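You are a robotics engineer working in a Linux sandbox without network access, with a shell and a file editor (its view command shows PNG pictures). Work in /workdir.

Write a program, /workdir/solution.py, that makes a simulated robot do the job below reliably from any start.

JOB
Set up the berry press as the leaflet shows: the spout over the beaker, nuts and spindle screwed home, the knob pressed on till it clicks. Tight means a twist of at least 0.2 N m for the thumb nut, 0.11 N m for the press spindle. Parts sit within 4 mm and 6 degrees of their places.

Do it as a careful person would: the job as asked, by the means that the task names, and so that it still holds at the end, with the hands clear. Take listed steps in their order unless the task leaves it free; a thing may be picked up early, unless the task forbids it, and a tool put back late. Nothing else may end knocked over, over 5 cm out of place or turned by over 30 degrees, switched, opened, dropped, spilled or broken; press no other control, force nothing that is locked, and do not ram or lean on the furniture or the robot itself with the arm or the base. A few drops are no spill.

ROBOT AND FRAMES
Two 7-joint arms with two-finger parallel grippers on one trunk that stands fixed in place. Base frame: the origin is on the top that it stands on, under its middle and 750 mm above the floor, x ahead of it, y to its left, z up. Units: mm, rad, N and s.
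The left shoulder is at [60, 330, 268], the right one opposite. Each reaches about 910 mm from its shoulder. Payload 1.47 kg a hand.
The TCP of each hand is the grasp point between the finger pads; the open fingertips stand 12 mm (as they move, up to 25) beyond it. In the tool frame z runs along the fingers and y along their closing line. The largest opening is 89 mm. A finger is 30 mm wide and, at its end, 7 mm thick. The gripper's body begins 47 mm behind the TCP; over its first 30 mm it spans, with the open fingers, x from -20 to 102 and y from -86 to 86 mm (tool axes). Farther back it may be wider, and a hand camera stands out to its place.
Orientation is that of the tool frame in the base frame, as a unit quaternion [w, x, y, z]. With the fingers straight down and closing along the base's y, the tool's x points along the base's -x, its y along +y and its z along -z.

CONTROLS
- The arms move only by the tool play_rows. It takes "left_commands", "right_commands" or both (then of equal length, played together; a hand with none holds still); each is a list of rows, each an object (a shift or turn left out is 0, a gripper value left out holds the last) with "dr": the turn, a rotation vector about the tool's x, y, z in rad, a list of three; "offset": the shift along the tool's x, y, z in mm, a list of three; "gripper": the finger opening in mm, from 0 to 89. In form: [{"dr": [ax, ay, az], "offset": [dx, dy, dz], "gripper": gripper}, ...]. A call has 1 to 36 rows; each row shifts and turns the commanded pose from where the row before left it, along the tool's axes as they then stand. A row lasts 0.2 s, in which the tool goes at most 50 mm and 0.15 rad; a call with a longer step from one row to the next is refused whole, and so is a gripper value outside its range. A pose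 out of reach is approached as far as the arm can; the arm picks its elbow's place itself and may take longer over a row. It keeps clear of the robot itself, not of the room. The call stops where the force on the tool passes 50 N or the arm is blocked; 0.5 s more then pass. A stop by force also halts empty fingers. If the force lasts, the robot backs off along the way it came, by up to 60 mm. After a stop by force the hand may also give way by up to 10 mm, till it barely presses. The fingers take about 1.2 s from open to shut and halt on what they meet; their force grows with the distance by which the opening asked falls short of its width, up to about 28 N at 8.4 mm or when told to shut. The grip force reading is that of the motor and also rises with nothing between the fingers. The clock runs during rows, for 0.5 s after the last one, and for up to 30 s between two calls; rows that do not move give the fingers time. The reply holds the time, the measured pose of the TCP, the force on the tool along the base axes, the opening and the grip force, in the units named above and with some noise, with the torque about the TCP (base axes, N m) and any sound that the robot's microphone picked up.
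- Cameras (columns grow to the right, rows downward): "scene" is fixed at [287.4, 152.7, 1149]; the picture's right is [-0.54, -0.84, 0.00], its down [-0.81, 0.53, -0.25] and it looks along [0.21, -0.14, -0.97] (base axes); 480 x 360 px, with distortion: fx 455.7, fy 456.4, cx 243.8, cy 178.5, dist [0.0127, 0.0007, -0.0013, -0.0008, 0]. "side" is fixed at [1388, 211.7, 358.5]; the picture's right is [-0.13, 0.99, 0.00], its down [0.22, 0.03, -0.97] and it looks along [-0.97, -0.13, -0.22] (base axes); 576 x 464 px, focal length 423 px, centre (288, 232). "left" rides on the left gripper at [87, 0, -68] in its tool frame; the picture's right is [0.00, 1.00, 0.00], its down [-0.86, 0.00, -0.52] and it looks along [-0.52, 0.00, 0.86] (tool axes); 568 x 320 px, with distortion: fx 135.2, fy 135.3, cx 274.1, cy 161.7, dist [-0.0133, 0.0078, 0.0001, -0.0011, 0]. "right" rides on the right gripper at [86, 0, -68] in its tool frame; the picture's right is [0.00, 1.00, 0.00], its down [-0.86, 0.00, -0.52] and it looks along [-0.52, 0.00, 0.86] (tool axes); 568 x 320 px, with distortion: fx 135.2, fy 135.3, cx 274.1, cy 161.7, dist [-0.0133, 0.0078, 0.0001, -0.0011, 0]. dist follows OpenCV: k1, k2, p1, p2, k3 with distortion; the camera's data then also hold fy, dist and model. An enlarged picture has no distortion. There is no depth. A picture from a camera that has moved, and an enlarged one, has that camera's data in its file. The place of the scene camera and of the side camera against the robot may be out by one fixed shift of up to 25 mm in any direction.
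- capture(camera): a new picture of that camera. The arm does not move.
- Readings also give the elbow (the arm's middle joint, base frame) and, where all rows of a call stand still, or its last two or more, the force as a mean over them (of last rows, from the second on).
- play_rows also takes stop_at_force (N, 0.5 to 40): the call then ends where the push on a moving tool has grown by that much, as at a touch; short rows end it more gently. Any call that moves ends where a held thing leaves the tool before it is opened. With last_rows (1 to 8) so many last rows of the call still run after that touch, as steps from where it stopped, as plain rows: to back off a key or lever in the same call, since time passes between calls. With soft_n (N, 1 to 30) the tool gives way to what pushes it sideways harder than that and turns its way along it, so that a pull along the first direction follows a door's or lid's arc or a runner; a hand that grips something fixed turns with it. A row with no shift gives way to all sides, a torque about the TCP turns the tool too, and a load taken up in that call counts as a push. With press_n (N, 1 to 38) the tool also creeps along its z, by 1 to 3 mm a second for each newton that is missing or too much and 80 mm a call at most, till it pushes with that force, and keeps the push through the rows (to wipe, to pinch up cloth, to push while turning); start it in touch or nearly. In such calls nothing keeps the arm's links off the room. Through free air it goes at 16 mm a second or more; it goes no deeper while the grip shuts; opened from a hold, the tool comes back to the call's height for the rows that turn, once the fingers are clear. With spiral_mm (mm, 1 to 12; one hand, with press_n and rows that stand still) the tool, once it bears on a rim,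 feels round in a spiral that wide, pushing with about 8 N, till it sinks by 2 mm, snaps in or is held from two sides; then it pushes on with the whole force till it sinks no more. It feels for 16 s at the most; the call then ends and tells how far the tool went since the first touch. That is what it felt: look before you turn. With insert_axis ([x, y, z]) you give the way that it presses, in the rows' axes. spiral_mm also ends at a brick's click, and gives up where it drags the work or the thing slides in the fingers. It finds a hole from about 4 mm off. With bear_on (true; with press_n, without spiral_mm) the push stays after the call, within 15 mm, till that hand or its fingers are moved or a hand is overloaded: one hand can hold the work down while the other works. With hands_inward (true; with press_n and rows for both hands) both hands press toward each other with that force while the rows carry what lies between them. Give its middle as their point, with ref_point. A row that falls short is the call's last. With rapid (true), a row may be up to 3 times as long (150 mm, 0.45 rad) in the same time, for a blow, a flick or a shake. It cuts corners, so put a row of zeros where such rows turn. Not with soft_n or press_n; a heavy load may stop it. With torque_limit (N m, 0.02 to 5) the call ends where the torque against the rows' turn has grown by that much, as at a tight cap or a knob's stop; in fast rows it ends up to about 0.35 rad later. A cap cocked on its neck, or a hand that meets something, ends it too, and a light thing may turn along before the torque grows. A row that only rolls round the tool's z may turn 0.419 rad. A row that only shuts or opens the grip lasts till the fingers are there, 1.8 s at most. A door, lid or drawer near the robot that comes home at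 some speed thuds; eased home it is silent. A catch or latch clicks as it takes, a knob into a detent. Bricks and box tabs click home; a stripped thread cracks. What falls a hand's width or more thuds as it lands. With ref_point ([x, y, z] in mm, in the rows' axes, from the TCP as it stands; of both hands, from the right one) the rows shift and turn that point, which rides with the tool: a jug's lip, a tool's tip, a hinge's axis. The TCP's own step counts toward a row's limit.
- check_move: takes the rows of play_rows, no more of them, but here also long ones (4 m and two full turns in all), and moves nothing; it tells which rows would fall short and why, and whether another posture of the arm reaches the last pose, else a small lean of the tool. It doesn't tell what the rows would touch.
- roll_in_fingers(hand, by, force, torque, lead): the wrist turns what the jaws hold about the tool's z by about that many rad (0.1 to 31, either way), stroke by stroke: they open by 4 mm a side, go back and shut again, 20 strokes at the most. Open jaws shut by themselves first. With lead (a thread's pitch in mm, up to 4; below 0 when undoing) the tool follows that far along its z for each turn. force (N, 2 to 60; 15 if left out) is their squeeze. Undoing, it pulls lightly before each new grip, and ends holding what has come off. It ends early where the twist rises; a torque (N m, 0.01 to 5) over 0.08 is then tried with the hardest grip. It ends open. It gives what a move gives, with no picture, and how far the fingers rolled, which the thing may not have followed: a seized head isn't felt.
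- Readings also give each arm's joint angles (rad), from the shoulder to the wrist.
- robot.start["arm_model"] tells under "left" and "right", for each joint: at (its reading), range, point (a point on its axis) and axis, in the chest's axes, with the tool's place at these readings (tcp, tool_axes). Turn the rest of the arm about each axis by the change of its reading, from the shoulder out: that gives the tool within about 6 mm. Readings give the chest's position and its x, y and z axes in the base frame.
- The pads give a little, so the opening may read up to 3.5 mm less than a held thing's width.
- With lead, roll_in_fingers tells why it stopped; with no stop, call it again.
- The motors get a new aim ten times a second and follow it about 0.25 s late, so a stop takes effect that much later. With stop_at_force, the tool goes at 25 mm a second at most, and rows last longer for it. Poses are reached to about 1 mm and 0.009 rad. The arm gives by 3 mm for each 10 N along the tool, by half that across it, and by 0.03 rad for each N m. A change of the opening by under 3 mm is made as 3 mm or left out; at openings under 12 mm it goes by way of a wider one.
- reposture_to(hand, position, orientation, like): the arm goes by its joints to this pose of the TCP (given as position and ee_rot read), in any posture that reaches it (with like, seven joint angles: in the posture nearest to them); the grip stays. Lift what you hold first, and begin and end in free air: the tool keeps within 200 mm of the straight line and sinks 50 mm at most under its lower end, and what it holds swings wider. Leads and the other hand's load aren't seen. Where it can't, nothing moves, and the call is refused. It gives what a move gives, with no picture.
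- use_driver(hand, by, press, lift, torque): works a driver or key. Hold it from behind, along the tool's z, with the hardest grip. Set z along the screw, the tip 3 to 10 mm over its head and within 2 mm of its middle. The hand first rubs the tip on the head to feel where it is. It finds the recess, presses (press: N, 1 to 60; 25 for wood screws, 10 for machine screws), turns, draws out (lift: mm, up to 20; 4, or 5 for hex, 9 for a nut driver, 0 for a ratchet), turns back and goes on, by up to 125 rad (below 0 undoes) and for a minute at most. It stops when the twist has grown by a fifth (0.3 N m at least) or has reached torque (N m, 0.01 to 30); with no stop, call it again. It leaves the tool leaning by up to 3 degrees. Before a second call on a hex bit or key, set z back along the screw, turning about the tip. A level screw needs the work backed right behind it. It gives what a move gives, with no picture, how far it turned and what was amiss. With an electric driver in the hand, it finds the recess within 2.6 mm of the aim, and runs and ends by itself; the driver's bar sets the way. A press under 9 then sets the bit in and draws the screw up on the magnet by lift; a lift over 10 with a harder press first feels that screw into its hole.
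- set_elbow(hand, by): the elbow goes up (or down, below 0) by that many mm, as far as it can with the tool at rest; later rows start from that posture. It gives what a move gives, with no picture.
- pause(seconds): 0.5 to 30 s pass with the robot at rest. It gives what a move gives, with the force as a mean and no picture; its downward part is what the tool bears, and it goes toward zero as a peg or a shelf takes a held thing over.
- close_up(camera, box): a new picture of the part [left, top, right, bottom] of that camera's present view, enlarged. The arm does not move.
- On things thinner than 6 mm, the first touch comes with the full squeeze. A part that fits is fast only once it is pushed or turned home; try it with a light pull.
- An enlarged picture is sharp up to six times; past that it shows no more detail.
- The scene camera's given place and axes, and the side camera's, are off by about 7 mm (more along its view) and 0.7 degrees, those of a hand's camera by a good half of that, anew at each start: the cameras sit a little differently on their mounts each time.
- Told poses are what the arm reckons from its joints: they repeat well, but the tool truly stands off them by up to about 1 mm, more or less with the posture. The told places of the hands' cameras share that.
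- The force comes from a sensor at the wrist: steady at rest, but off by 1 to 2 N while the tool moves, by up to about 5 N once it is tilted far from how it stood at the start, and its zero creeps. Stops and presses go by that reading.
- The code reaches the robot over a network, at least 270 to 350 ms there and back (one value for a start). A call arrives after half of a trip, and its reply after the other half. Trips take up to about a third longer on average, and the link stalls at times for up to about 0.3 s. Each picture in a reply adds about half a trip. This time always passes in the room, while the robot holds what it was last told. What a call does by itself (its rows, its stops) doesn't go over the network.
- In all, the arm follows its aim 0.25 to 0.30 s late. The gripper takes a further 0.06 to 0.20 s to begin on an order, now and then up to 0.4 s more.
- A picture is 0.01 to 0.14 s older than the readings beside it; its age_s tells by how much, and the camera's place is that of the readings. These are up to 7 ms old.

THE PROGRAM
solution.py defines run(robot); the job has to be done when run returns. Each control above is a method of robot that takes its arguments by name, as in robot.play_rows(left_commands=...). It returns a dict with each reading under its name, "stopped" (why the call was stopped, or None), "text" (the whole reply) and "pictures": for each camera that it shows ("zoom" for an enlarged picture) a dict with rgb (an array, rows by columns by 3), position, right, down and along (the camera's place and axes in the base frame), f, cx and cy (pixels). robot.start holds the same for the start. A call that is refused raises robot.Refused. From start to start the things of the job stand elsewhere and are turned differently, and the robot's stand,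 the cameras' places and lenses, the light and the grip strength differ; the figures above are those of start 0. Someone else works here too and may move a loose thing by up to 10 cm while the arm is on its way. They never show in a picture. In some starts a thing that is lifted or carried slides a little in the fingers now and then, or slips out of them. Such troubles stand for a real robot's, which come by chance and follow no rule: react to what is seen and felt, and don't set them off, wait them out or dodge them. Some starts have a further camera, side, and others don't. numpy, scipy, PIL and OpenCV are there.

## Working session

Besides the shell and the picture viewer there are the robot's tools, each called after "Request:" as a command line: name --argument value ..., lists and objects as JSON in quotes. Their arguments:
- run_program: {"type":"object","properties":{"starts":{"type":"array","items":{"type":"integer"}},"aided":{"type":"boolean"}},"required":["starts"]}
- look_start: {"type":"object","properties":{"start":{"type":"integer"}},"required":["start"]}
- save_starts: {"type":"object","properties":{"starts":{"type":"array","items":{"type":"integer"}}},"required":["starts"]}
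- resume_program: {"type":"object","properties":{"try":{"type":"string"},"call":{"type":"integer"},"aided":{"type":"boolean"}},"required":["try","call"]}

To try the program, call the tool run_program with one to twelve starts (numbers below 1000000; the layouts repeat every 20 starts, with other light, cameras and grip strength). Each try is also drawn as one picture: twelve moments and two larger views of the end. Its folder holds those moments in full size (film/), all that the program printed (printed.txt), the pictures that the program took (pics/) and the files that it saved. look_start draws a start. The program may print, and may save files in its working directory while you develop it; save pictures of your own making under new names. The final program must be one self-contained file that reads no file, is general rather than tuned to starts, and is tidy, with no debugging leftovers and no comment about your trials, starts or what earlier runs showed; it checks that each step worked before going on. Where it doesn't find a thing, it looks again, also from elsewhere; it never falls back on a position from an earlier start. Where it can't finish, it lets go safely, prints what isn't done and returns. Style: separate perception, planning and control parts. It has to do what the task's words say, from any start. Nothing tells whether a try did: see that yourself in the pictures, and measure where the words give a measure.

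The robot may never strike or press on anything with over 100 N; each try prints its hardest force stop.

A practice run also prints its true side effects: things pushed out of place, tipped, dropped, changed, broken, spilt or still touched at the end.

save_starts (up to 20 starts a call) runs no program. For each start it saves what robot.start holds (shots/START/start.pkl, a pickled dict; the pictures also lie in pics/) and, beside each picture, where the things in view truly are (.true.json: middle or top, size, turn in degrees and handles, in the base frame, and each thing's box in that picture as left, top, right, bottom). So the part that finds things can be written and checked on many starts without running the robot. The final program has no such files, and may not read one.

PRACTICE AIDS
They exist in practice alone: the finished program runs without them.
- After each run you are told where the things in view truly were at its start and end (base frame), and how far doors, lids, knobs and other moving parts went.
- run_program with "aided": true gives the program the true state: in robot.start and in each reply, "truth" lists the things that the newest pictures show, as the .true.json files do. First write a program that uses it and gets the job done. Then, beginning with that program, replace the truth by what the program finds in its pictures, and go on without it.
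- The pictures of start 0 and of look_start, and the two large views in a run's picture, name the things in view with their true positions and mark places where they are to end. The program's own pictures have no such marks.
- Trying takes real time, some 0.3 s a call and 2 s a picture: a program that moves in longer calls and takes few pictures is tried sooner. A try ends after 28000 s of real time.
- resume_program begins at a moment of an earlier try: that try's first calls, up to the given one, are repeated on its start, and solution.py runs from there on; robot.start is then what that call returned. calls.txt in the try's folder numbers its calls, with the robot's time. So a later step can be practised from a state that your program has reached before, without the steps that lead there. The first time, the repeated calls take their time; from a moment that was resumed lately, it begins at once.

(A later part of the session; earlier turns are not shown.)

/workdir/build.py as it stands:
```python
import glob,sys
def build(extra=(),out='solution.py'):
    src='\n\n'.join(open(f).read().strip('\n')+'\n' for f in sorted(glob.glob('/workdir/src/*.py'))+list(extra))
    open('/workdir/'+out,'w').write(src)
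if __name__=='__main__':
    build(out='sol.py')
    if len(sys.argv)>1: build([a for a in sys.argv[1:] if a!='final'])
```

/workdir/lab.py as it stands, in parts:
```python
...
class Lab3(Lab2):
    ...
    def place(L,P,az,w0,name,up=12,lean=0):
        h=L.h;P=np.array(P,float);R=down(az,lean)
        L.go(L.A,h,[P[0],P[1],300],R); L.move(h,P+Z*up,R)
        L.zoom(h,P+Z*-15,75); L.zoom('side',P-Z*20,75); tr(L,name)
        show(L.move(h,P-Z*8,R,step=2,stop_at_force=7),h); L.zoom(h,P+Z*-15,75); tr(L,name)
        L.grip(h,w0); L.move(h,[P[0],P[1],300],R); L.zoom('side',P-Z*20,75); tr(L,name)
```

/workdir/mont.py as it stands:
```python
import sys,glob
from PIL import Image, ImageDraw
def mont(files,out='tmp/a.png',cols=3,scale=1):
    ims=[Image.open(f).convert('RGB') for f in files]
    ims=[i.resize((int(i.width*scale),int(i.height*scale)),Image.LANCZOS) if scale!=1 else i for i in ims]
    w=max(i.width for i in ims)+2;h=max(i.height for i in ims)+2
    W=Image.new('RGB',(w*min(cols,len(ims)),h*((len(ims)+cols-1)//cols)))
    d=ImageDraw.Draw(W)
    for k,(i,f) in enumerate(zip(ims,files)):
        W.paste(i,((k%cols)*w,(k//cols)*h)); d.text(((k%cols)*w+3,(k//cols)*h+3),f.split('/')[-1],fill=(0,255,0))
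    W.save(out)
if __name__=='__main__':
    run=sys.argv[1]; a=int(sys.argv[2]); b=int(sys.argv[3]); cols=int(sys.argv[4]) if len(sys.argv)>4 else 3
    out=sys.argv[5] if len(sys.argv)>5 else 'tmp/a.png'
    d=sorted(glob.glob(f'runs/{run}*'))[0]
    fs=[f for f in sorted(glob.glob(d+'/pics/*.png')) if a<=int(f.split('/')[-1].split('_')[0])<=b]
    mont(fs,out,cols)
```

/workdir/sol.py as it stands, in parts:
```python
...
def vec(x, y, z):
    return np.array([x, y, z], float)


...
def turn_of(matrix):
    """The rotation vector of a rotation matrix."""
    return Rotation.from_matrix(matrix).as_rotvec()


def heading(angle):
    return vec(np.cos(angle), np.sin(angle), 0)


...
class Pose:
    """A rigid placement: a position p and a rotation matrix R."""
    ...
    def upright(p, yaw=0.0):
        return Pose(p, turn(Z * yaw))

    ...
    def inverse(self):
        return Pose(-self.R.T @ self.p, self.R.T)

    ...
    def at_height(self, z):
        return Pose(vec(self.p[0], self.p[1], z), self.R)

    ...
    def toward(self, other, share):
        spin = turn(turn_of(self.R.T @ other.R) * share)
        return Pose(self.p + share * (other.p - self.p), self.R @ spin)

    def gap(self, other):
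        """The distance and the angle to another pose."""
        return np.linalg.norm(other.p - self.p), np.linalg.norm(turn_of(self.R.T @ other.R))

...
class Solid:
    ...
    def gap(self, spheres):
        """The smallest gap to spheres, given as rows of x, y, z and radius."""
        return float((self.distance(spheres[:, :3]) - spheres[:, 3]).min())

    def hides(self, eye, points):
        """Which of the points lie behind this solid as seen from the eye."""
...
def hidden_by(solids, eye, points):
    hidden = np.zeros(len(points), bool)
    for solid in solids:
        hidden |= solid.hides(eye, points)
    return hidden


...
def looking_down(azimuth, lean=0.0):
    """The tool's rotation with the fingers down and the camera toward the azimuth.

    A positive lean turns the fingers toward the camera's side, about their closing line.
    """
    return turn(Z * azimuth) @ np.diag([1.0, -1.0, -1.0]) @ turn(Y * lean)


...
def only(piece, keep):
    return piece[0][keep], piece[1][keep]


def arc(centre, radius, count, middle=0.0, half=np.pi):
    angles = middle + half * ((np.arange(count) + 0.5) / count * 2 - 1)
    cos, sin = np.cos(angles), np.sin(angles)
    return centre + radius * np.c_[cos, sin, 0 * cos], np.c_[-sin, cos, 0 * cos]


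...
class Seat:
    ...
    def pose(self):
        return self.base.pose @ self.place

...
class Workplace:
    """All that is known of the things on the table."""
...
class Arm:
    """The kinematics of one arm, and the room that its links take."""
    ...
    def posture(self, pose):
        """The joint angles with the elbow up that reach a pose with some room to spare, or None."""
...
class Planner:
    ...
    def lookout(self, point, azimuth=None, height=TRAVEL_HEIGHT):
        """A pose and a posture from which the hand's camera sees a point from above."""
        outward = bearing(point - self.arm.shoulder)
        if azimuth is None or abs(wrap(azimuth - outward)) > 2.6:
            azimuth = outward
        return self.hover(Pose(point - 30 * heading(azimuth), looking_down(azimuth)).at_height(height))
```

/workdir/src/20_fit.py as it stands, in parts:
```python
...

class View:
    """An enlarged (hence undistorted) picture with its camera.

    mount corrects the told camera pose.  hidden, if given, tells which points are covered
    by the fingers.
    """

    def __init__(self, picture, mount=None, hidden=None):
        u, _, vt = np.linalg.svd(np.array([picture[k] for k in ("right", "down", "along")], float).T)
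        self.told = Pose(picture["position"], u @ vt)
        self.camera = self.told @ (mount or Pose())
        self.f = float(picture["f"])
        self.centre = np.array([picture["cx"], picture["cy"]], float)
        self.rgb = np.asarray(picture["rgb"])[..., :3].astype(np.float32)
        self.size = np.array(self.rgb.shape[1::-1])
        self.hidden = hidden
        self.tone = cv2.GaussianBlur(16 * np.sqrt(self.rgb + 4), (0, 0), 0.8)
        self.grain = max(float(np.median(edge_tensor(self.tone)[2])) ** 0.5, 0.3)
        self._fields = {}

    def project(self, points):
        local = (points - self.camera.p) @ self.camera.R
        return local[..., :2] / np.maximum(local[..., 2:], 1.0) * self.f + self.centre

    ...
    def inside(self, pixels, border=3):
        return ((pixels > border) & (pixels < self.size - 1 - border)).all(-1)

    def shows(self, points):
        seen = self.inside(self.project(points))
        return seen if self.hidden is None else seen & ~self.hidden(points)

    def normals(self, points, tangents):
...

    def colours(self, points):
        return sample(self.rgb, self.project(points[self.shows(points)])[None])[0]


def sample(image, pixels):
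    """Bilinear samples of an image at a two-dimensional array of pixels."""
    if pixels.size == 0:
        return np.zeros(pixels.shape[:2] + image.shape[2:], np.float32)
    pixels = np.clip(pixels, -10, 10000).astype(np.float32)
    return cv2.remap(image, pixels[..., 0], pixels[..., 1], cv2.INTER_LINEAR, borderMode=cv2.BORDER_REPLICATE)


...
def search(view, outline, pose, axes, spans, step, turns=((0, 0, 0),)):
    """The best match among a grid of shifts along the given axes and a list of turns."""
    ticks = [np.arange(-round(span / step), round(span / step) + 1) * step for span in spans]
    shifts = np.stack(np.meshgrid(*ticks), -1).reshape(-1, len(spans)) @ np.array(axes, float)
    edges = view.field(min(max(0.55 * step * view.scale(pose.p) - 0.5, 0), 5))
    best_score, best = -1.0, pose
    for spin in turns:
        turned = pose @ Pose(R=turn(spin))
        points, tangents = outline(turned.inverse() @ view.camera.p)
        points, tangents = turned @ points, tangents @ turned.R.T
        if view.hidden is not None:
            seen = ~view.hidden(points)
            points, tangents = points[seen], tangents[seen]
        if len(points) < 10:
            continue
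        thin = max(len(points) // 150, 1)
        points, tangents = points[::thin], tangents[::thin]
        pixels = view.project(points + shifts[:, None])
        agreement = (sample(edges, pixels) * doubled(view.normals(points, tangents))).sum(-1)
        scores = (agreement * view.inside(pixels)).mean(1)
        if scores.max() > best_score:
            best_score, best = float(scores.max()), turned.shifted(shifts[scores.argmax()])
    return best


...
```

View /workdir/start0/pics/000_scene.png

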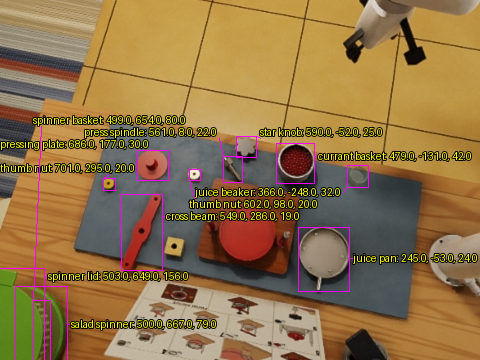

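```bash
cd /workdir && ls shots/3 shots/3/pics runs runs/015*; python3 - <<'E'
import json,pickle,numpy as np
np.set_printoptions(precision=2, suppress=True, linewidth=200)
t=json.load(open('shots/3/pics/000_scene.true.json'))
for k in t['things']: print(k)
print({k:v for k,v in t.items() if k!='things'})
for i in range(20):
    s=pickle.load(open(f'shots/{i}/start.pkl','rb'))
    p=s['pictures']
    print(i,list(p),p['scene']['position'],p['scene']['along'],p['scene']['f'],p['left']['f'],p['left']['cx'],p['left']['cy'],s['left_position'],s['right_position'], s['chest position'])
print(s.keys()); print({k:(v if k!='rgb' else v.shape) for k,v in p['left'].items()})
E
```

```text
runs:
002_start0
003_start0
004_start0
005_start0
006_start0
007_start0
008_start0
009_start0
010_start0
011_start0
012_start0
013_start0
014_start0
015_start0

runs/015_start0:
calls.txt
film
film.png
pics
printed.txt
solution.py

shots/3:
pics
start.pkl

shots/3/pics:
000_left.json
000_left.png
000_left.true.json
000_right.json
000_right.png
000_right.true.json
000_scene.json
000_scene.png
000_scene.true.json
000_side.json
000_side.png
000_side.true.json
{'name': 'juice beaker', 'centre': [355.0, -187.0, 32.0], 'size': [46.0, 46.0, 40.0], 'yaw': -18.0, 'tilt': 0, 'foot_top_z': [12.0, 52.0], 'box': [160, 137, 178, 156]}
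{'name': 'juice pan', 'centre': [271.0, -87.0, 24.0], 'size': [124.0, 154.0, 24.0], 'yaw': -125.0, 'tilt': 0, 'foot_top_z': [12.0, 36.0], 'box': [164, 84, 205, 133]}
{'name': 'currant basket', 'centre': [168.0, -228.0, 42.0], 'size': [90.0, 88.0, 60.0], 'yaw': 90.0, 'tilt': 0, 'foot_top_z': [12.0, 72.0], 'box': [110, 83, 145, 118]}
{'name': 'pressing plate', 'centre': [659.0, 61.0, 30.0], 'size': [81.0, 79.0, 36.0], 'yaw': 23.0, 'tilt': 0, 'foot_top_z': [12.0, 48.0], 'box': [276, 179, 303, 206]}
{'name': 'cross beam', 'centre': [790.0, 207.0, 19.0], 'size': [202.0, 39.0, 14.0], 'yaw': -146.0, 'tilt': 0, 'foot_top_z': [12.0, 26.0], 'box': [322, 189, 387, 223]}
{'name': 'thumb nut', 'centre': [503.0, -72.0, 20.0], 'size': [28.0, 28.0, 16.0], 'yaw': -48.0, 'tilt': 0, 'foot_top_z': [12.0, 28.0], 'box': [222, 165, 231, 175]}
{'name': 'thumb nut', 'centre': [535.0, -23.0, 20.0], 'size': [28.0, 28.0, 16.0], 'yaw': -160.0, 'tilt': 0, 'foot_top_z': [12.0, 28.0], 'box': [241, 166, 250, 176]}
{'name': 'press spindle', 'centre': [596.0, 133.0, 22.0], 'size': [25.0, 22.0, 77.0], 'yaw': -79.0, 'tilt': 85, 'foot_top_z': [8.0, 36.0], 'box': [290, 153, 309, 174]}
{'name': 'star knob', 'centre': [473.0, -136.0, 25.0], 'size': [52.0, 52.0, 26.0], 'yaw': 125.0, 'tilt': 0, 'foot_top_z': [12.0, 38.0], 'box': [193, 163, 212, 180]}
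{'name': 'press stand', 'centre': [414.0, 53.0, 101.0], 'size': [224.0, 204.0, 177.0], 'yaw': 45.0, 'tilt': 0, 'foot_top_z': [12.0, 189.0], 'box': [204, 87, 290, 165]}
{'name': 'press work board', 'centre': [435.0, 32.0, 17.0], 'size': [840.0, 350.0, 34.0], 'yaw': 45.0, 'tilt': 0, 'foot_top_z': [0.0, 34.0], 'box': [99, 52, 389, 225]}
{'name': 'press leaflet', 'centre': [242.0, 262.0, 133.0], 'size': [420.0, 193.0, 265.0], 'yaw': 45.0, 'tilt': 0, 'foot_top_z': [0.0, 265.0], 'box': [206, -6, 372, 95]}
{'time_s': 0.0}
0 ['scene', 'right', 'left', 'side'] [ 287.4  152.7 1149. ] [ 0.21 -0.14 -0.97] 455.7 135.2 274.1 161.7 [334.0, 622.0, 334.8] [549.9, -330.4, 335.7] [0.1, 0.0, 268.1]
1 ['scene', 'right', 'left', 'side'] [ 661.4 -157.9 1083. ] [-0.14  0.09 -0.99] 375.7 135.2 274.1 161.7 [357.9, 159.3, 368.6] [665.2, -329.5, 216.5] [0.2, -0.1, 268.0]
2 ['scene', 'right', 'left', 'side'] [ 817.7 -114.5 1030.4] [-0.37  0.11 -0.92] 466.2 135.2 274.1 161.7 [412.5, 209.6, 300.0] [549.8, -330.7, 299.9] [-0.0, -0.0, 268.1]
3 ['scene', 'right', 'left', 'side'] [ 679.   -97.6 1087.2] [-0.12  0.07 -0.99] 357.8 135.2 274.1 161.7 [382.7, 82.5, 287.7] [434.2, -330.2, 288.4] [0.0, -0.0, 268.2]
4 ['scene', 'right', 'left', 'side'] [ 605.1 -325.  1043.8] [-0.09  0.39 -0.91] 439.7 135.2 274.1 161.7 [331.9, 207.2, 361.6] [549.2, -329.9, 216.0] [0.0, 0.1, 268.1]
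5 ['scene', 'right', 'left', 'side'] [ 715.9 -238.5 1046.5] [-0.22  0.23 -0.95] 412.3 135.2 274.1 161.7 [410.7, 213.3, 282.1] [549.6, -330.3, 281.9] [0.1, 0.0, 267.8]
6 ['scene', 'right', 'left', 'side'] [ 410.2 -358.6 1063. ] [ 0.12  0.32 -0.94] 348.0 135.2 274.1 161.7 [352.6, 171.8, 327.4] [549.8, -330.3, 327.8] [0.1, -0.0, 268.1]
7 ['scene', 'right', 'left', 'side'] [ 764.3  -58.4 1058.1] [-0.23  0.09 -0.97] 355.9 135.2 274.1 161.7 [377.3, 267.4, 355.5] [665.5, -330.1, 215.8] [-0.0, 0.2, 268.0]
8 ['scene', 'right', 'left', 'side'] [ 676.3  -65.2 1062.4] [-0.21  0.16 -0.97] 439.2 135.2 274.1 161.7 [335.7, 201.4, 342.8] [665.0, -329.6, 216.3] [-0.2, -0.0, 268.0]
9 ['scene', 'right', 'left', 'side'] [ 570.9 -213.6 1059.9] [-0.11  0.16 -0.98] 408.6 135.2 274.1 161.7 [370.1, 277.8, 309.2] [433.8, -330.0, 309.2] [-0.1, 0.1, 267.9]
10 ['scene', 'right', 'left', 'side'] [ 789.6    9.8 1095.8] [-0.32  0.01 -0.95] 395.5 135.2 274.1 161.7 [353.5, 167.9, 325.8] [549.6, -330.1, 325.6] [-0.1, -0.1, 268.1]
11 ['scene', 'right', 'left', 'side'] [ 543.5   71.2 1111. ] [-0.   -0.06 -1.  ] 346.4 135.2 274.1 161.7 [406.1, 220.8, 285.7] [549.8, -330.1, 285.7] [0.1, 0.1, 268.2]
12 ['scene', 'right', 'left', 'side'] [ 668.5 -133.  1058.7] [-0.17  0.12 -0.98] 400.3 135.2 274.1 161.7 [350.5, 175.5, 346.5] [549.6, -330.1, 346.8] [0.1, 0.0, 268.0]
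13 ['scene', 'right', 'left', 'side'] [ 855.1 -166.5 1062.7] [-0.39  0.12 -0.91] 402.9 135.2 274.1 161.7 [416.5, 201.2, 308.6] [550.2, -330.3, 309.1] [-0.1, -0.0, 267.9]
14 ['scene', 'right', 'left', 'side'] [ 730.   -13.9 1037.5] [-0.22  0.05 -0.98] 384.2 135.2 274.1 161.7 [408.9, 217.0, 282.3] [433.7, -329.9, 282.2] [-0.0, -0.1, 267.8]
15 ['scene', 'right', 'left', 'side'] [ 849.6  -67.6 1012.3] [-0.39  0.01 -0.92] 352.4 135.2 274.1 161.7 [401.4, 229.9, 307.0] [549.6, -330.6, 307.0] [0.0, -0.0, 268.0]
16 ['scene', 'right', 'left', 'side'] [ 533.  -236.6 1118.1] [-0.08  0.22 -0.97] 466.6 135.2 274.1 161.7 [359.5, 596.2, 347.9] [549.2, -330.5, 347.8] [0.1, 0.1, 268.0]
17 ['scene', 'right', 'left', 'side'] [ 785.3   21.  1052. ] [-0.3  -0.05 -0.95] 383.2 135.2 274.1 161.7 [344.0, 187.1, 364.3] [665.6, -330.5, 216.0] [-0.1, 0.1, 268.0]
18 ['scene', 'right', 'left', 'side'] [ 803.8  -59.3 1093.2] [-0.31  0.05 -0.95] 412.5 135.2 274.1 161.7 [426.2, 179.7, 298.8] [549.8, -330.4, 299.0] [-0.0, -0.1, 268.0]
19 ['scene', 'right', 'left', 'side'] [ 776.4 -167.3 1073.6] [-0.32  0.09 -0.94] 419.5 135.2 274.1 161.7 [348.4, 178.9, 365.5] [665.1, -330.3, 215.6] [-0.1, 0.1, 268.0]
dict_keys(['stopped', 'text', 'time_s', 'left_position', 'left_ee_rot', 'left_ft_force', 'left_ft_torque', 'left_gripper_width', 'left_finger_force', 'left_joint angles', 'left_elbow', 'right_position', 'right_ee_rot', 'right_ft_force', 'right_ft_torque', 'right_gripper_width', 'right_finger_force', 'right_joint angles', 'right_elbow', 'chest position', 'chest axes', 'pictures', 'arm_model'])
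{'position': array([261.5, 179.1, 434.1]), 'right': array([-0.,  1.,  0.]), 'down': array([ 0.86, -0.  ,  0.52]), 'along': array([ 0.52,  0.  , -0.86]), 'f': 135.2, 'cx': 274.1, 'cy': 161.7, 'fy': 135.3, 'dist': array([-0.01,  0.01,  0.  , -0.  ,  0.  ]), 'model': 'radial', 'age_s': 0.097, 'rgb': (320, 568, 3)}
```

```bash
cd /workdir && python3 - <<'E'
from mont import mont
mont([f'shots/{i}/pics/000_scene.png' for i in (1,3,5,8,12,14,15,17,18)],'tmp/a.png',3)
E
```

```text
(no output)
```

View /workdir/tmp/a.png

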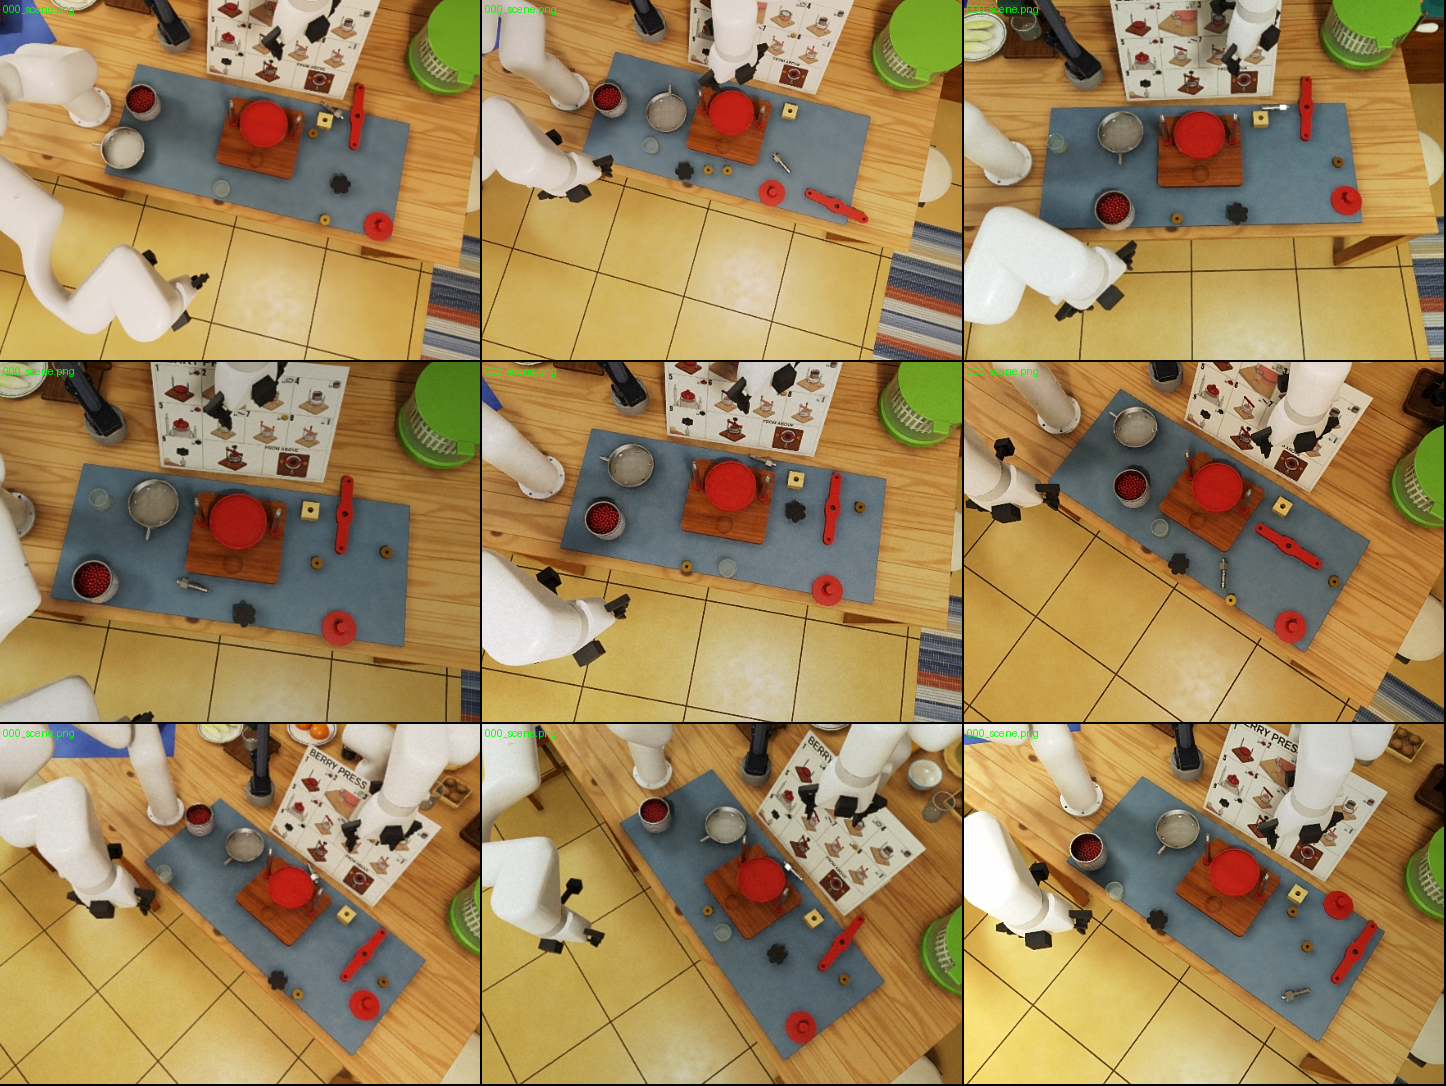

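```bash
cd /workdir && grep -h " err " runs/009*/printed.txt | cut -c1-150 | head -60; grep -h "cam in tool" runs/009*/printed.txt | head -12; tail -30 runs/015*/printed.txt | cut -c1-220; cat runs/009*/pics/$(ls runs/009*/pics | grep zoom.json | head -1)
```

```text
left at [366.6 100.3 152.6] err [ 0.07 -0.17  0.43] rot [ 3.38 -2.93 -1.36] F [-0.5, -0.3, -2.6] w 5.1 t 179.9
left at [367.   99.2 143. ] err [ 0.47 -1.27 10.83] rot [ 0.77 -1.85 -1.36] F [-0.7, -0.2, -1.4] w 5.1 t 183.1
left at [365.7 102.5 298.9] err [-0.83  2.03 -1.1 ] rot [-0.32 -4.46 -1.36] F [-0.6, -0.5, 0.0] w 20.1 t 187.4
left at [686.2 177.  112.6] err [ 0.2   0.   -0.36] rot [ 0.    0.   -2.34] F [-0.7, -0.3, 0.2] w 50.1 t 193.9
left at [686.5 177.1  52.9] err [ 0.5   0.1  -0.06] rot [ 0.    0.   -0.49] F [0.0, -0.3, 0.4] w 50.1 t 195.6
left at [685.4 176.7  58. ] err [-0.6  -0.3  -0.96] rot [ 0.76  1.85 -2.34] F [-0.3, -0.3, -1.6] w 21.6 t 198.6
left at [686.5 177.   93. ] err [0.5  0.   0.04] rot [ 0.    0.   -2.34] F [-0.4, -0.6, -1.3] w 21.6 t 200.9
left at [686.1 177.1 272. ] err [ 0.1   0.1  -0.96] rot [ 0.76  1.85 -2.34] F [-0.4, 0.0, -1.4] w 21.6 t 203.7
left at [396.9  70.6 183.7] err [ 0.6  -0.1  -0.26] rot [ 0.76  1.85 -2.34] F [0.6, -0.8, -2.0] w 21.6 t 208.1
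left at [397.1  70.9 168.5] err [ 0.8   0.2  22.54] rot [-3.38 -2.93 -2.34] F [0.0, -0.2, -1.2] w 21.6 t 211.9
left at [395.9  70.4 299.3] err [-0.4 -0.3 -0.7] rot [-2.61 -1.08 -2.34] F [-0.1, -0.3, 0.4] w 36.0 t 215.2
left at [549.1 286.   97.6] err [0.4  0.1  0.11] rot [ 1.78 -0.91  2.49] F [-0.1, -0.1, 0.6] w 63.9 t 222.7
left at [548.8 285.7  37. ] err [ 0.1  -0.2  -0.49] rot [ 4.47 -0.05  2.49] F [-0.1, 0.1, 0.6] w 63.9 t 224.3
left at [548.3 285.6  43.4] err [-0.4  -0.3  -0.09] rot [ 1.78 -0.91  2.49] F [-0.2, 0.0, -1.8] w 39.3 t 227.6
left at [548.8 285.8  77.2] err [ 0.1  -0.1  -0.29] rot [ 1.78 -0.91  2.49] F [-0.3, 0.0, -1.8] w 39.3 t 229.8
left at [548.5 286.3 257.4] err [-0.2   0.4  -0.09] rot [ 1.78 -0.91  2.49] F [-0.1, -0.3, -1.5] w 39.3 t 232.1
left at [396.3  70.9 219.3] err [0.   0.2  0.21] rot [-1.85 -0.76 -1.1 ] F [0.0, -0.4, -1.5] w 39.3 t 236.9
left at [396.6  70.5 189.5] err [ 0.3  -0.2  10.41] rot [ 0.   0.  -1.1] F [-0.6, -0.7, -1.6] w 39.3 t 242.2
left at [395.3  71.  299.3] err [-1.   0.3 -0.7] rot [-1.85 -0.76 -1.1 ] F [-0.5, -0.3, 0.3] w 56.1 t 245.4
left at [602.2  97.9 101.7] err [ 0.2  -0.1  -0.07] rot [-2.93  3.38 -0.49] F [-0.1, -0.2, 0.5] w 50.1 t 251.2
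left at [601.9  98.3  42.1] err [-0.1   0.3   0.33] rot [-2.93  3.38 -0.49] F [-0.7, -0.1, 0.6] w 50.1 t 252.8
left at [602.4  97.5  48.5] err [ 0.4  -0.5   0.73] rot [-1.85  0.77  1.36] F [-0.6, -0.1, 0.1] w 26.1 t 255.8
left at [601.8  97.7  82.2] err [-0.2  -0.3   0.43] rot [-1.85  0.77  1.36] F [-0.2, -0.4, 0.1] w 26.1 t 258.1
left at [602.3  98.1 261.4] err [ 0.3   0.1  -0.37] rot [0.77 1.85 1.36] F [-0.5, -0.2, -0.2] w 26.1 t 261.0
  cam in tool [ 86.46  -0.31 -68.89] [ -1.05 999.99  -1.08] [-516.9     0.29  856.01]
  cam in tool [ 86.71  -0.45 -68.66] [ -1.61 999.99  -0.06] [-518.43   -0.76  855.16]
  cam in tool [ 86.97  -0.18 -68.7 ] [ -1.06 999.99   1.1 ] [-519.09   -1.51  854.7 ]
  cam in tool [ 87.12  -0.2  -68.4 ] [ -0.07 999.99   0.8 ] [-519.09   -0.7   854.8 ]
  cam in tool [ 86.85  -0.15 -69.26] [  0.22 999.99   1.07] [-517.37   -0.93  855.76]
  cam in tool [ 87.35   0.31 -68.71] [  0.36 999.99   1.01] [-519.86   -0.62  854.29]
  cam in tool [ 87.04  -0.01 -68.88] [  -0.45 1000.02    1.22] [-519.55   -1.32  854.48]
  cam in tool [ 86.98   0.3  -68.88] [ -2.36 999.96   0.42] [-519.86   -1.6   854.28]
  cam in tool [ 86.08   0.47 -68.36] [  -0.83 1000.01    3.05] [-515.41   -2.97  856.99]
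  cam in tool [ 86.55   0.2  -68.5 ] [  -0.41 1000.01    1.5 ] [-515.92   -1.38  856.6 ]
  cam in tool [ 87.17  -0.04 -68.43] [ -0.79 999.99   0.75] [-519.81   -1.01  854.3 ]
step t 396.0 p [458.4, 133.3, 203.9] j7 2.272 F [-0.2, -0.5, 0.5] T [0.07, -0.03, 0.46] w 26.7 27.9 None real 4.0
step t 397.0 p [458.4, 133.5, 204.1] j7 2.231 F [0.2, -0.5, 0.5] T [0.08, 0.0, 0.41] w 27.3 28.1 None real 3.5
step t 398.1 p [458.4, 133.6, 204.1] j7 2.189 F [-1.2, 0.0, 1.2] T [0.05, -0.02, 0.4] w 27.3 28.2 None real 3.0
step t 399.1 p [458.4, 133.2, 204.1] j7 2.147 F [0.9, 0.3, 0.6] T [0.1, -0.14, 0.38] w 27.6 28.2 None real 3.0
step t 400.1 p [458.4, 133.2, 204.1] j7 2.11 F [0.2, -0.8, 0.3] T [0.14, -0.06, 0.31] w 27.6 28.3 None real 2.8
   TRUE {'name': 'thumb nut', 'centre': [458.0, 133.0, 184.0], 'yaw': -47.0, 'tilt': 0, 'foot_top_z': [176.0, 192.0]}
   TRUE {'name': 'thumb nut', 'centre': [701.0, 295.0, 20.0], 'yaw': 25.0, 'tilt': 0, 'foot_top_z': [12.0, 28.0]}
step t 401.6 p [458.4, 133.4, 204.1] j7 1.955 F [-0.4, -0.4, 0.6] T [0.08, -0.06, 0.22] w 27.9 28.3 None real 3.3
step t 402.6 p [458.5, 133.4, 204.1] j7 1.801 F [0.9, 0.8, 0.6] T [0.17, -0.1, 0.09] w 27.6 27.6 None real 3.2
step t 403.6 p [458.4, 132.8, 203.8] j7 1.644 F [-0.2, -0.7, 0.7] T [0.12, -0.05, -0.05] w 26.4 27.6 None real 3.1
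step t 404.6 p [458.5, 133.4, 204.0] j7 1.513 F [0.3, 0.2, 0.6] T [0.1, -0.03, 0.48] w 26.4 27.9 None real 3.0
step t 405.7 p [458.1, 132.6, 203.9] j7 1.358 F [-1.2, 0.1, 0.8] T [0.06, -0.07, 0.35] w 27.6 27.9 None real 3.5
   TRUE {'name': 'thumb nut', 'centre': [458.0, 133.0, 184.0], 'yaw': -47.0, 'tilt': 0, 'foot_top_z': [176.0, 192.0]}
   TRUE {'name': 'thumb nut', 'centre': [701.0, 295.0, 20.0], 'yaw': 25.0, 'tilt': 0, 'foot_top_z': [12.0, 28.0]}
step t 407.1 p [458.2, 132.8, 203.9] j7 1.206 F [-0.7, -0.6, 0.3] T [0.09, -0.03, 0.26] w 27.9 27.8 None real 3.2
step t 408.2 p [458.3, 133.0, 203.9] j7 1.052 F [-0.4, -0.2, 0.7] T [0.06, -0.03, 0.14] w 27.6 27.6 None real 2.9
step t 409.2 p [458.3, 133.0, 203.5] j7 0.902 F [0.3, -0.7, 0.1] T [0.11, -0.04, -0.01] w 26.7 27.9 None real 2.6
step t 411.0 p [458.2, 132.9, 203.1] j7 0.764 F [0.3, -1.9, -1.4] T [0.24, -0.23, 0.39] w 26.1 25.9 None real 5.3
step t 412.0 p [458.1, 133.0, 202.8] j7 0.614 F [0.4, -1.3, -3.0] T [0.11, -0.04, 0.37] w 27.3 27.4 None real 3.6
   TRUE {'name': 'thumb nut', 'centre': [458.0, 133.0, 184.0], 'yaw': -49.0, 'tilt': 0, 'foot_top_z': [176.0, 192.0]}
   TRUE {'name': 'thumb nut', 'centre': [701.0, 295.0, 20.0], 'yaw': 25.0, 'tilt': 0, 'foot_top_z': [12.0, 28.0]}
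step t 413.5 p [458.3, 133.1, 202.6] j7 0.463 F [1.9, -1.8, -5.3] T [0.14, -0.11, 0.29] w 27.6 27.7 None real 3.2
step t 414.5 p [457.1, 133.2, 202.6] j7 0.309 F [-2.7, -0.3, -4.2] T [0.08, 0.02, 0.18] w 27.9 28.1 None real 2.9
step t 415.6 p [458.5, 132.7, 202.6] j7 0.15 F [2.6, -1.2, -6.0] T [0.13, -0.03, 0.05] w 27.3 27.9 None real 2.8
step t 416.6 p [457.7, 133.6, 202.4] j7 0.005 F [-1.8, 0.9, -4.3] T [-0.03, 0.05, 0.0] w 26.1 25.7 None real 2.8
step t 417.6 p [458.8, 132.8, 202.8] j7 -0.133 F [1.8, -2.3, -6.1] T [0.12, -0.13, 0.42] w 26.7 27.6 None real 3.1
   TRUE {'name': 'thumb nut', 'centre': [458.0, 133.0, 184.0], 'yaw': -49.0, 'tilt': 0, 'foot_top_z': [176.0, 192.0]}
   TRUE {'name': 'thumb nut', 'centre': [701.0, 295.0, 20.0], 'yaw': 25.0, 'tilt': 0, 'foot_top_z': [12.0, 28.0]}
open t 421.1 p [458.9, 132.9, 201.4] j7 -0.143 F [-0.6, -0.6, 0.4] T [0.1, -0.1, 0.0] w 39.6 0.1 None real 7.2
  cam in tool [ 87.2    0.27 -68.78] [ -0.17 999.96   1.43] [-519.03   -1.32  854.81]
{"position": [305.4, 38.8, 221.1], "right": [-0.7054, 0.7088, 0.0014], "down": [0.6056, 0.6017, 0.5208], "along": [0.3683, 0.3681, -0.8537], "f": 268.1, "cx": 282.1, "cy": 107.1, "age_s": 0.046}
```

```bash
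cd /workdir && grep -h -i -E "STOPPED|heard|snap|click" runs/*/printed.txt | cut -c1-260 | sed -E 's/[-0-9.]+/N/g' | sort | uniq -c | sort -rn | head -30; ls runs/009*/pics | head; head -20 runs/009*/calls.txt | cut -c1-200
```

```text
     14 STOPPED stopped in row N (left hand): the force on the tool changed by as much as was asked; the commanded pose now lies on the row's line, as far along as the tool got
      4   time_s: N | left_position: [N, N, N] | left_ee_rot: [N, N, N, N] | left_ft_force: [N, N, N] | left_ft_torque: [N, N, N] | left_gripper_width: N | left_finger_force: N | left joints allow a turn about the
      2 STOPPED stopped in row N (left hand): the held thing left the tool; the commanded pose is now the measured one
      2   time_s: N | left_position: [N, N, N] | left_ee_rot: [N, N, N, N] | left_ft_force: [N, N, N] | left_ft_torque: [N, N, N] | left_gripper_width: N | left_finger_force: N | left joints allow a turn about the too
      2   time_s: N | left_position: [N, N, N] | left_ee_rot: [N, N, N, N] | left_ft_force: [N, N, N] | left_ft_torque: [N, N, N] | left_gripper_width: N | left_finger_force: N | left joints allow a turn about the t
      2   time_s: N | left_position: [N, N, N] | left_ee_rot: [N, N, N, N] | left_ft_force: [N, N, N] | left_ft_torque: [N, N, N] | left_gripper_width: N | left_finger_force: N | left joints allow a turn about th
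      2   time_s: N | left_position: [N, N, N] | left_ee_rot: [N, N, N, N] | left_ft_force: [N, N, N] | left_ft_torque: [N, N, N] | left_gripper_width: N | left_finger_force: N | left joints allow a turn about t
      1 {'stopped': None, 'text': 'right hand would fall short: row N (row N: joint N at its end (N is at the shoulder); short by N mm and N rad; no clear posture reaches the last pose from here)', 'right hand would fall short': 'row N (row N: joint N at its end
      1 stopped in row N (left hand): the force on the tool changed by as much as was asked; the commanded pose now lies on the row's line, as far along as the tool got
      1 dict_keys(['stopped', 'text', 'time_s', 'left_position', 'left_ee_rot', 'left_ft_force', 'left_ft_torque', 'left_gripper_width', 'left_finger_force', 'left_joint angles', 'left_elbow', 'right_position', 'right_ee_rot', 'right_ft_force', 'right_ft_torque', 'rig
      1 STOPPED stopped in row N (left hand): the torque grew by the amount asked; the commanded pose is now the measured one
      1 N times; it has an f, cx and cy of its own N dict_keys(['stopped', 'text', 'N times; it has an f, cx and cy of its own', 'truth', 'pictures'])
      1   time_s: N | left_position: [N, N, N] | left_ee_rot: [N, N, N, N] | left_ft_force: [N, N, N] | left_mean force: [N, N, N] | left_ft_torque: [N, N, N] | left_gripper_width: N | left_finger_force: N
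      1   time_s: N | left_position: [N, N, N] | left_ee_rot: [N, N, N, N] | left_ft_force: [N, N, N] | left_ft_torque: [N, N, N] | left_gripper_width: N | left_finger_force: N | left joints allow a turn about the tool'
      1   time_s: N | left_position: [N, N, N] | left_ee_rot: [N, N, N, N] | left_ft_force: [N, N, N] | left_ft_torque: [N, N, N] | left_gripper_width: N | left_finger_force: N | left joints allow a turn about the 
149_zoom.json
149_zoom.png
150_zoom.json
150_zoom.png
153_zoom.json
153_zoom.png
156_zoom.json
156_zoom.png
158_zoom.json
158_zoom.png
1 3.8 s reposture_to
2 7.9 s reposture_to
3 9.7 s reposture_to
4 10.0 s close_up
5 10.4 s close_up
6 10.9 s close_up
7 13.9 s reposture_to
8 14.2 s close_up
9 14.6 s close_up
10 15.1 s close_up
11 19.8 s reposture_to
12 20.1 s close_up
13 20.6 s close_up
14 21.0 s close_up
15 24.0 s reposture_to
16 25.0 s play_rows
17 26.0 s play_rows
18 27.1 s play_rows
19 28.1 s play_rows
20 29.1 s play_rows
```

```bash
cd /workdir && python3 - <<'E'
import re
s=open('src/20_fit.py').read()
s=s.replace('''    mount corrects the told camera pose.  hidden, if given, tells which points are covered
    by the fingers.
    """

    def __init__(self, picture, mount=None, hidden=None):
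        u, _, vt = np.linalg.svd(np.array([picture[k] for k in ("right", "down", "along")], float).T)
        self.told = Pose(picture["position"], u @ vt)
''','''    mount corrects the told camera pose.  blockers are solids that hide what lies behind them.
    """

    def __init__(self, picture, mount=None, blockers=()):
        self.told = camera_pose(picture)
''')
s=s.replace('''

class View:''','''

def camera_pose(picture):
    u, _, vt = np.linalg.svd(np.array([picture[k] for k in ("right", "down", "along")], float).T)
    return Pose(picture["position"], u @ vt)


class View:''')
s=s.replace("        self.hidden = hidden\n","        self.blockers = list(blockers)\n")
s=s.replace('''    def project(self, points):''','''    def behind(self, solids):
        """The same view with more things in the way."""
        view = copy.copy(self)
        view.blockers = self.blockers + solids
        return view

    def project(self, points):''')
s=s.replace('''    def shows(self, points):
        seen = self.inside(self.project(points))
        return seen if self.hidden is None else seen & ~self.hidden(points)
''','''    def hides(self, points):
        return hidden_by(self.blockers, self.camera.p, points)

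    def shows(self, points):
        return self.inside(self.project(points)) & ~self.hides(points)
''')
s=s.replace('''
    def colours(self, points):
        return sample(self.rgb, self.project(points[self.shows(points)])[None])[0]
''','')
s=s.replace('''        if view.hidden is not None:
            seen = ~view.hidden(points)
            points, tangents = points[seen], tangents[seen]
''','''        points, tangents = only((points, tangents), ~view.hides(points))
''')
open('src/20_fit.py','w').write(s)
E
cat > src/40_control.py <<'E'
# ======================================================================================
# Control: one hand, with its camera and its senses
# ======================================================================================

ROWS_PER_CALL = 36
ROW_SHIFT, ROW_TURN, ROW_ROLL = 40.0, 0.14, 0.4
SMALLEST_BOX = 96
EMPTY_GRIP = 2.5


class Mishap(Exception):
    """A step went wrong in a way that another attempt may mend."""


class Hand:
    """aim is the pose that the arm was last told to take, pose the one that it reports."""

    def __init__(self, robot, side):
        self.robot, self.side = robot, side
        self.sounds = []
        self.read(robot.start)
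        self.aim = self.pose
        self.lens = robot.start["pictures"][side]
        self.camera_places = [self.pose.inverse() @ camera_pose(self.lens)]

    def read(self, reply):
        w, x, y, z = reply[f"{self.side}_ee_rot"]
        self.pose = Pose(reply[f"{self.side}_position"], Rotation.from_quat([x, y, z, w]).as_matrix())
        self.force = np.array(reply.get(f"{self.side}_mean force", reply[f"{self.side}_ft_force"]), float)
        self.torque = np.array(reply[f"{self.side}_ft_torque"], float)
        self.opening = float(reply[f"{self.side}_gripper_width"])
        self.joints = np.array(reply[f"{self.side}_joint angles"], float)
        if reply.get("heard"):
            self.sounds.append(str(reply["heard"]))
        return reply["stopped"]

    def play(self, poses, opening=None, **options):
        """Leads the tool through poses, one a row; gives why it stopped early, or None."""
        for first in range(0, len(poses), ROWS_PER_CALL):
            path = [self.aim, *poses[first:first + ROWS_PER_CALL]]
            steps = [before.inverse() @ after for before, after in zip(path, path[1:])]
            rows = [{"offset": step.p.tolist(), "dr": turn_of(step.R).tolist()} for step in steps]
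            if opening is not None:
                rows[0]["gripper"] = float(opening)
            stopped = self.read(self.robot.play_rows(**{f"{self.side}_commands": rows}, **options))
            self.aim = self.pose if stopped else path[-1]
            if stopped:
                return stopped
        return None

    def line_to(self, target, step):
        distance, angle = self.aim.gap(target)
        count = max(int(np.ceil(max(distance / step, angle / ROW_TURN))), 1)
        return [self.aim.toward(target, (k + 1) / count) for k in range(count)]

    def move(self, target, step=ROW_SHIFT, opening=None):
        """Goes straight to a pose through free air, and eases in."""
        path = self.line_to(target, step)
        last_but_one = ([self.aim] + path)[-2]
        stopped = self.play(path[:-1] + [last_but_one.toward(target, 0.8), target, target], opening)
        if stopped:
            raise Mishap(f"a move was cut short: {stopped}")

    def feel(self, target, force, step):
        """Goes toward a pose till the push has grown by force; tells whether it touched."""
        aim = self.aim
        stopped = self.play(self.line_to(target, step), stop_at_force=force)
        if stopped and "force" not in stopped:
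            raise Mishap(f"a move was cut short: {stopped}")
        if stopped:
            way = target.p - aim.p
            self.aim = aim.toward(target, np.clip((self.pose.p - aim.p) @ way / (way @ way + 1e-9), 0, 1))
        return bool(stopped)

    def travel(self, target, joints):
        """Goes by the joints to a pose at travel height, and into the given posture."""
        x, y, z, w = Rotation.from_matrix(target.R).as_quat().tolist()
        try:
            stopped = self.read(self.robot.reposture_to(hand=self.side, position=target.p.tolist(),
                                                        orientation=[w, x, y, z], like=joints.tolist()))
        except self.robot.Refused:
            self.move(target)
            return
        self.aim = self.pose if stopped else target
        if stopped:
            raise Mishap(f"a move was cut short: {stopped}")

    def set_opening(self, opening):
        self.play([self.aim], opening)

    @property
    def camera_place(self):
        """The told place of the camera in the tool frame, averaged over the noisy readings."""
        return Pose(np.mean([place.p for place in self.camera_places], 0),
                    Rotation.from_matrix([place.R for place in self.camera_places]).mean().as_matrix())

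    def photograph(self, points):
        """An enlarged picture that takes in the points.  The aim is set to where the tool then stood."""
        local = (self.pose @ self.camera_place).inverse() @ points
        pixels = local[:, :2] / np.maximum(local[:, 2:], 10) * self.lens["f"] + [self.lens["cx"], self.lens["cy"]]
        whole = np.array(np.shape(self.lens["rgb"])[1::-1])
        low, high = np.clip(pixels.min(0), 0, whole), np.clip(pixels.max(0), 0, whole)
        size = whole * max(((high - low) / whole).max(), SMALLEST_BOX / whole[0])
        corner = np.clip((low + high - size) / 2, 0, whole - size)
        box = [int(round(edge)) for edge in (*corner, *(corner + size))]
        picture = self.robot.close_up(camera=self.side, box=box)["pictures"]["zoom"]
        self.camera_places.append(self.pose.inverse() @ camera_pose(picture))
        self.aim = camera_pose(picture) @ self.camera_place.inverse()
        return picture
E
cat > x_gather.py <<'E'
import pickle
def ring(centre, radius):
    return arc(centre, radius, 16)[0]
def run(robot):
    s=robot.start
    chest=Pose(s['chest position'],np.array(s['chest axes']).T)
    W=Workplace(); P=Planner(Arm(s['arm_model']['left'],chest),W); B=Arm(s['arm_model']['right'],chest)
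    H=Hand(robot,'left'); I=Hand(robot,'right')
    I.move(I.aim.at_height(400)); park=Pose((330,-560,420),looking_down(-.7)); I.travel(park,B.posture(park))
    h,w=np.shape(s['pictures']['scene']['rgb'])[:2]
    r=robot.close_up(camera='scene',box=[0,0,w,h])
    t=[t for t in r['truth'] if t['name']=='press stand'][0]
    S=Pose.upright(np.array(t['centre'])*[1,1,0]+25*heading(np.radians(135)),np.pi/4); print(S.p)
    if H.aim.p[2]<330: H.move(H.aim.at_height(330))
    for k,a in enumerate((0,np.pi,-np.pi/2)):
        H.travel(*P.lookout(S@vec(0,-25,0),S.yaw+a,280))
        tgt=H.aim
        H.photograph(np.vstack([ring(S@vec(0,-25,28),150),ring(S@vec(0,0,190),100)])); print(H.aim.gap(tgt),H.pose.p-H.aim.p)
    for u in (0,-290,290):
        H.travel(*P.lookout(S@vec(u,-70,0),S.yaw-np.pi/2))
        for v in (-155,45):
            H.photograph(np.array([S@vec(u+a,v+b,30) for a in (-170,170) for b in (-110,110)]))
    print(H.camera_place.p)
E
python3 build.py x_gather.py && python3 -c "import solution"
```

```text
(no output)
```

Request:
run_program --starts '[1,5]' --aided true

```text
start 1: the program ran to its end; ended at 32 s after 18 calls; force stops 0; side effects: none; picture: runs/016_start1/film.png
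truly, at the start (base frame, mm): juice beaker middle [486.0, -123.0, 32.0], turned -179.0 degrees; juice pan middle [224.0, -314.0, 24.0], turned -40.0 degrees; currant basket middle [151.0, -186.0, 42.0], turned 59.0 degrees; pressing plate middle [805.0, 197.0, 30.0], turned 157.0 degrees; cross beam middle [508.0, 327.0, 19.0], turned -40.0 degrees; thumb nut middle [484.0, 187.0, 20.0], turned 43.0 degrees; thumb nut middle [711.0, 77.0, 20.0], turned 116.0 degrees; press spindle middle [455.0, 276.0, 22.0], turned 108.0 degrees; star knob middle [651.0, 169.0, 25.0], turned 122.0 degrees; press leaflet middle [226.0, 242.0, 133.0], turned 46.0 degrees; press stand middle [414.0, 53.0, 101.0], turned 45.0 degrees; press work board middle [435.0, 32.0, 17.0], turned 45.0 degrees
truly, at the end (base frame, mm): juice beaker middle [486.0, -123.0, 32.0], turned -179.0 degrees; juice pan middle [224.0, -314.0, 24.0], turned -40.0 degrees; currant basket middle [151.0, -186.0, 42.0], turned 59.0 degrees; pressing plate middle [805.0, 197.0, 30.0], turned 157.0 degrees; cross beam middle [508.0, 327.0, 19.0], turned -40.0 degrees; thumb nut middle [484.0, 187.0, 20.0], turned 43.0 degrees; thumb nut middle [711.0, 77.0, 20.0], turned 116.0 degrees; press spindle middle [455.0, 276.0, 22.0], turned 108.0 degrees; star knob middle [651.0, 169.0, 25.0], turned 122.0 degrees; press stand middle [414.0, 53.0, 101.0], turned 45.0 degrees; press work board middle [435.0, 32.0, 17.0], turned 45.0 degrees
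[396.32233047  70.67766953   0.        ]
(np.float64(1.052770848410537), np.float64(0.006393149119564907)) [-0.02454626  0.33249312 -0.12449028]
(np.float64(0.3527621728643549), np.float64(0.0024018005601746687)) [ 0.38235239  0.12617743 -0.01143964]
(np.float64(0.8339795798542627), np.float64(0.0031833944584907315)) [ 0.44273046  0.16431873 -0.13737879]
[ 86.76436766   0.40233553 -68.93320903]

start 5: the program ran to its end; ended at 32 s after 19 calls; force stops 0; side effects: none; picture: runs/016_start5/film.png
truly, at the start (base frame, mm): juice beaker middle [127.0, -202.0, 32.0], turned -166.0 degrees; juice pan middle [233.0, -71.0, 24.0], turned 45.0 degrees; currant basket middle [380.0, -220.0, 42.0], turned -100.0 degrees; pressing plate middle [788.0, 220.0, 30.0], turned -82.0 degrees; cross beam middle [540.0, 356.0, 19.0], turned -52.0 degrees; thumb nut middle [503.0, -124.0, 20.0], turned -40.0 degrees; thumb nut middle [707.0, 286.0, 20.0], turned 17.0 degrees; press spindle middle [477.0, 296.0, 22.0], turned 135.0 degrees; star knob middle [608.0, -8.0, 25.0], turned -112.0 degrees; press leaflet middle [226.0, 242.0, 133.0], turned 46.0 degrees; press stand middle [414.0, 53.0, 101.0], turned 45.0 degrees; press work board middle [435.0, 32.0, 17.0], turned 45.0 degrees
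truly, at the end (base frame, mm): juice beaker middle [127.0, -202.0, 32.0], turned -166.0 degrees; juice pan middle [233.0, -71.0, 24.0], turned 45.0 degrees; currant basket middle [380.0, -220.0, 42.0], turned -100.0 degrees; pressing plate middle [788.0, 220.0, 30.0], turned -82.0 degrees; cross beam middle [540.0, 356.0, 19.0], turned -52.0 degrees; thumb nut middle [503.0, -124.0, 20.0], turned -40.0 degrees; thumb nut middle [707.0, 286.0, 20.0], turned 17.0 degrees; press spindle middle [477.0, 296.0, 22.0], turned 135.0 degrees; star knob middle [608.0, -8.0, 25.0], turned -112.0 degrees; press stand middle [414.0, 53.0, 101.0], turned 45.0 degrees; press work board middle [435.0, 32.0, 17.0], turned 45.0 degrees
[396.32233047  70.67766953   0.        ]
(np.float64(0.36998993851170114), np.float64(0.005705981854673926)) [ 0.04049324 -0.2078153   0.05341415]
(np.float64(0.310710051802199), np.float64(0.001214779712205377)) [ 0.05731298 -0.34195957 -0.06522675]
(np.float64(0.7796377351739632), np.float64(0.003055308105733402)) [ 0.06167668 -0.60905754  0.0172723 ]
[ 8.64519782e+01  2.52768969e-02 -6.85218235e+01]
```

```bash
cd /workdir && ls runs/016_start5/pics | tr '\n' ' '; python3 mont.py 016_start5 0 100 3
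```

```text
000_left.json 000_left.png 000_right.json 000_right.png 000_scene.json 000_scene.png 000_side.json 000_side.png 004_zoom.json 004_zoom.png 008_zoom.json 008_zoom.png 011_zoom.json 011_zoom.png 013_zoom.json 013_zoom.png 015_zoom.json 015_zoom.png 017_zoom.json 017_zoom.png 019_zoom.json 019_zoom.png 020_zoom.json 020_zoom.png 023_zoom.json 023_zoom.png 024_zoom.json 024_zoom.png 
```

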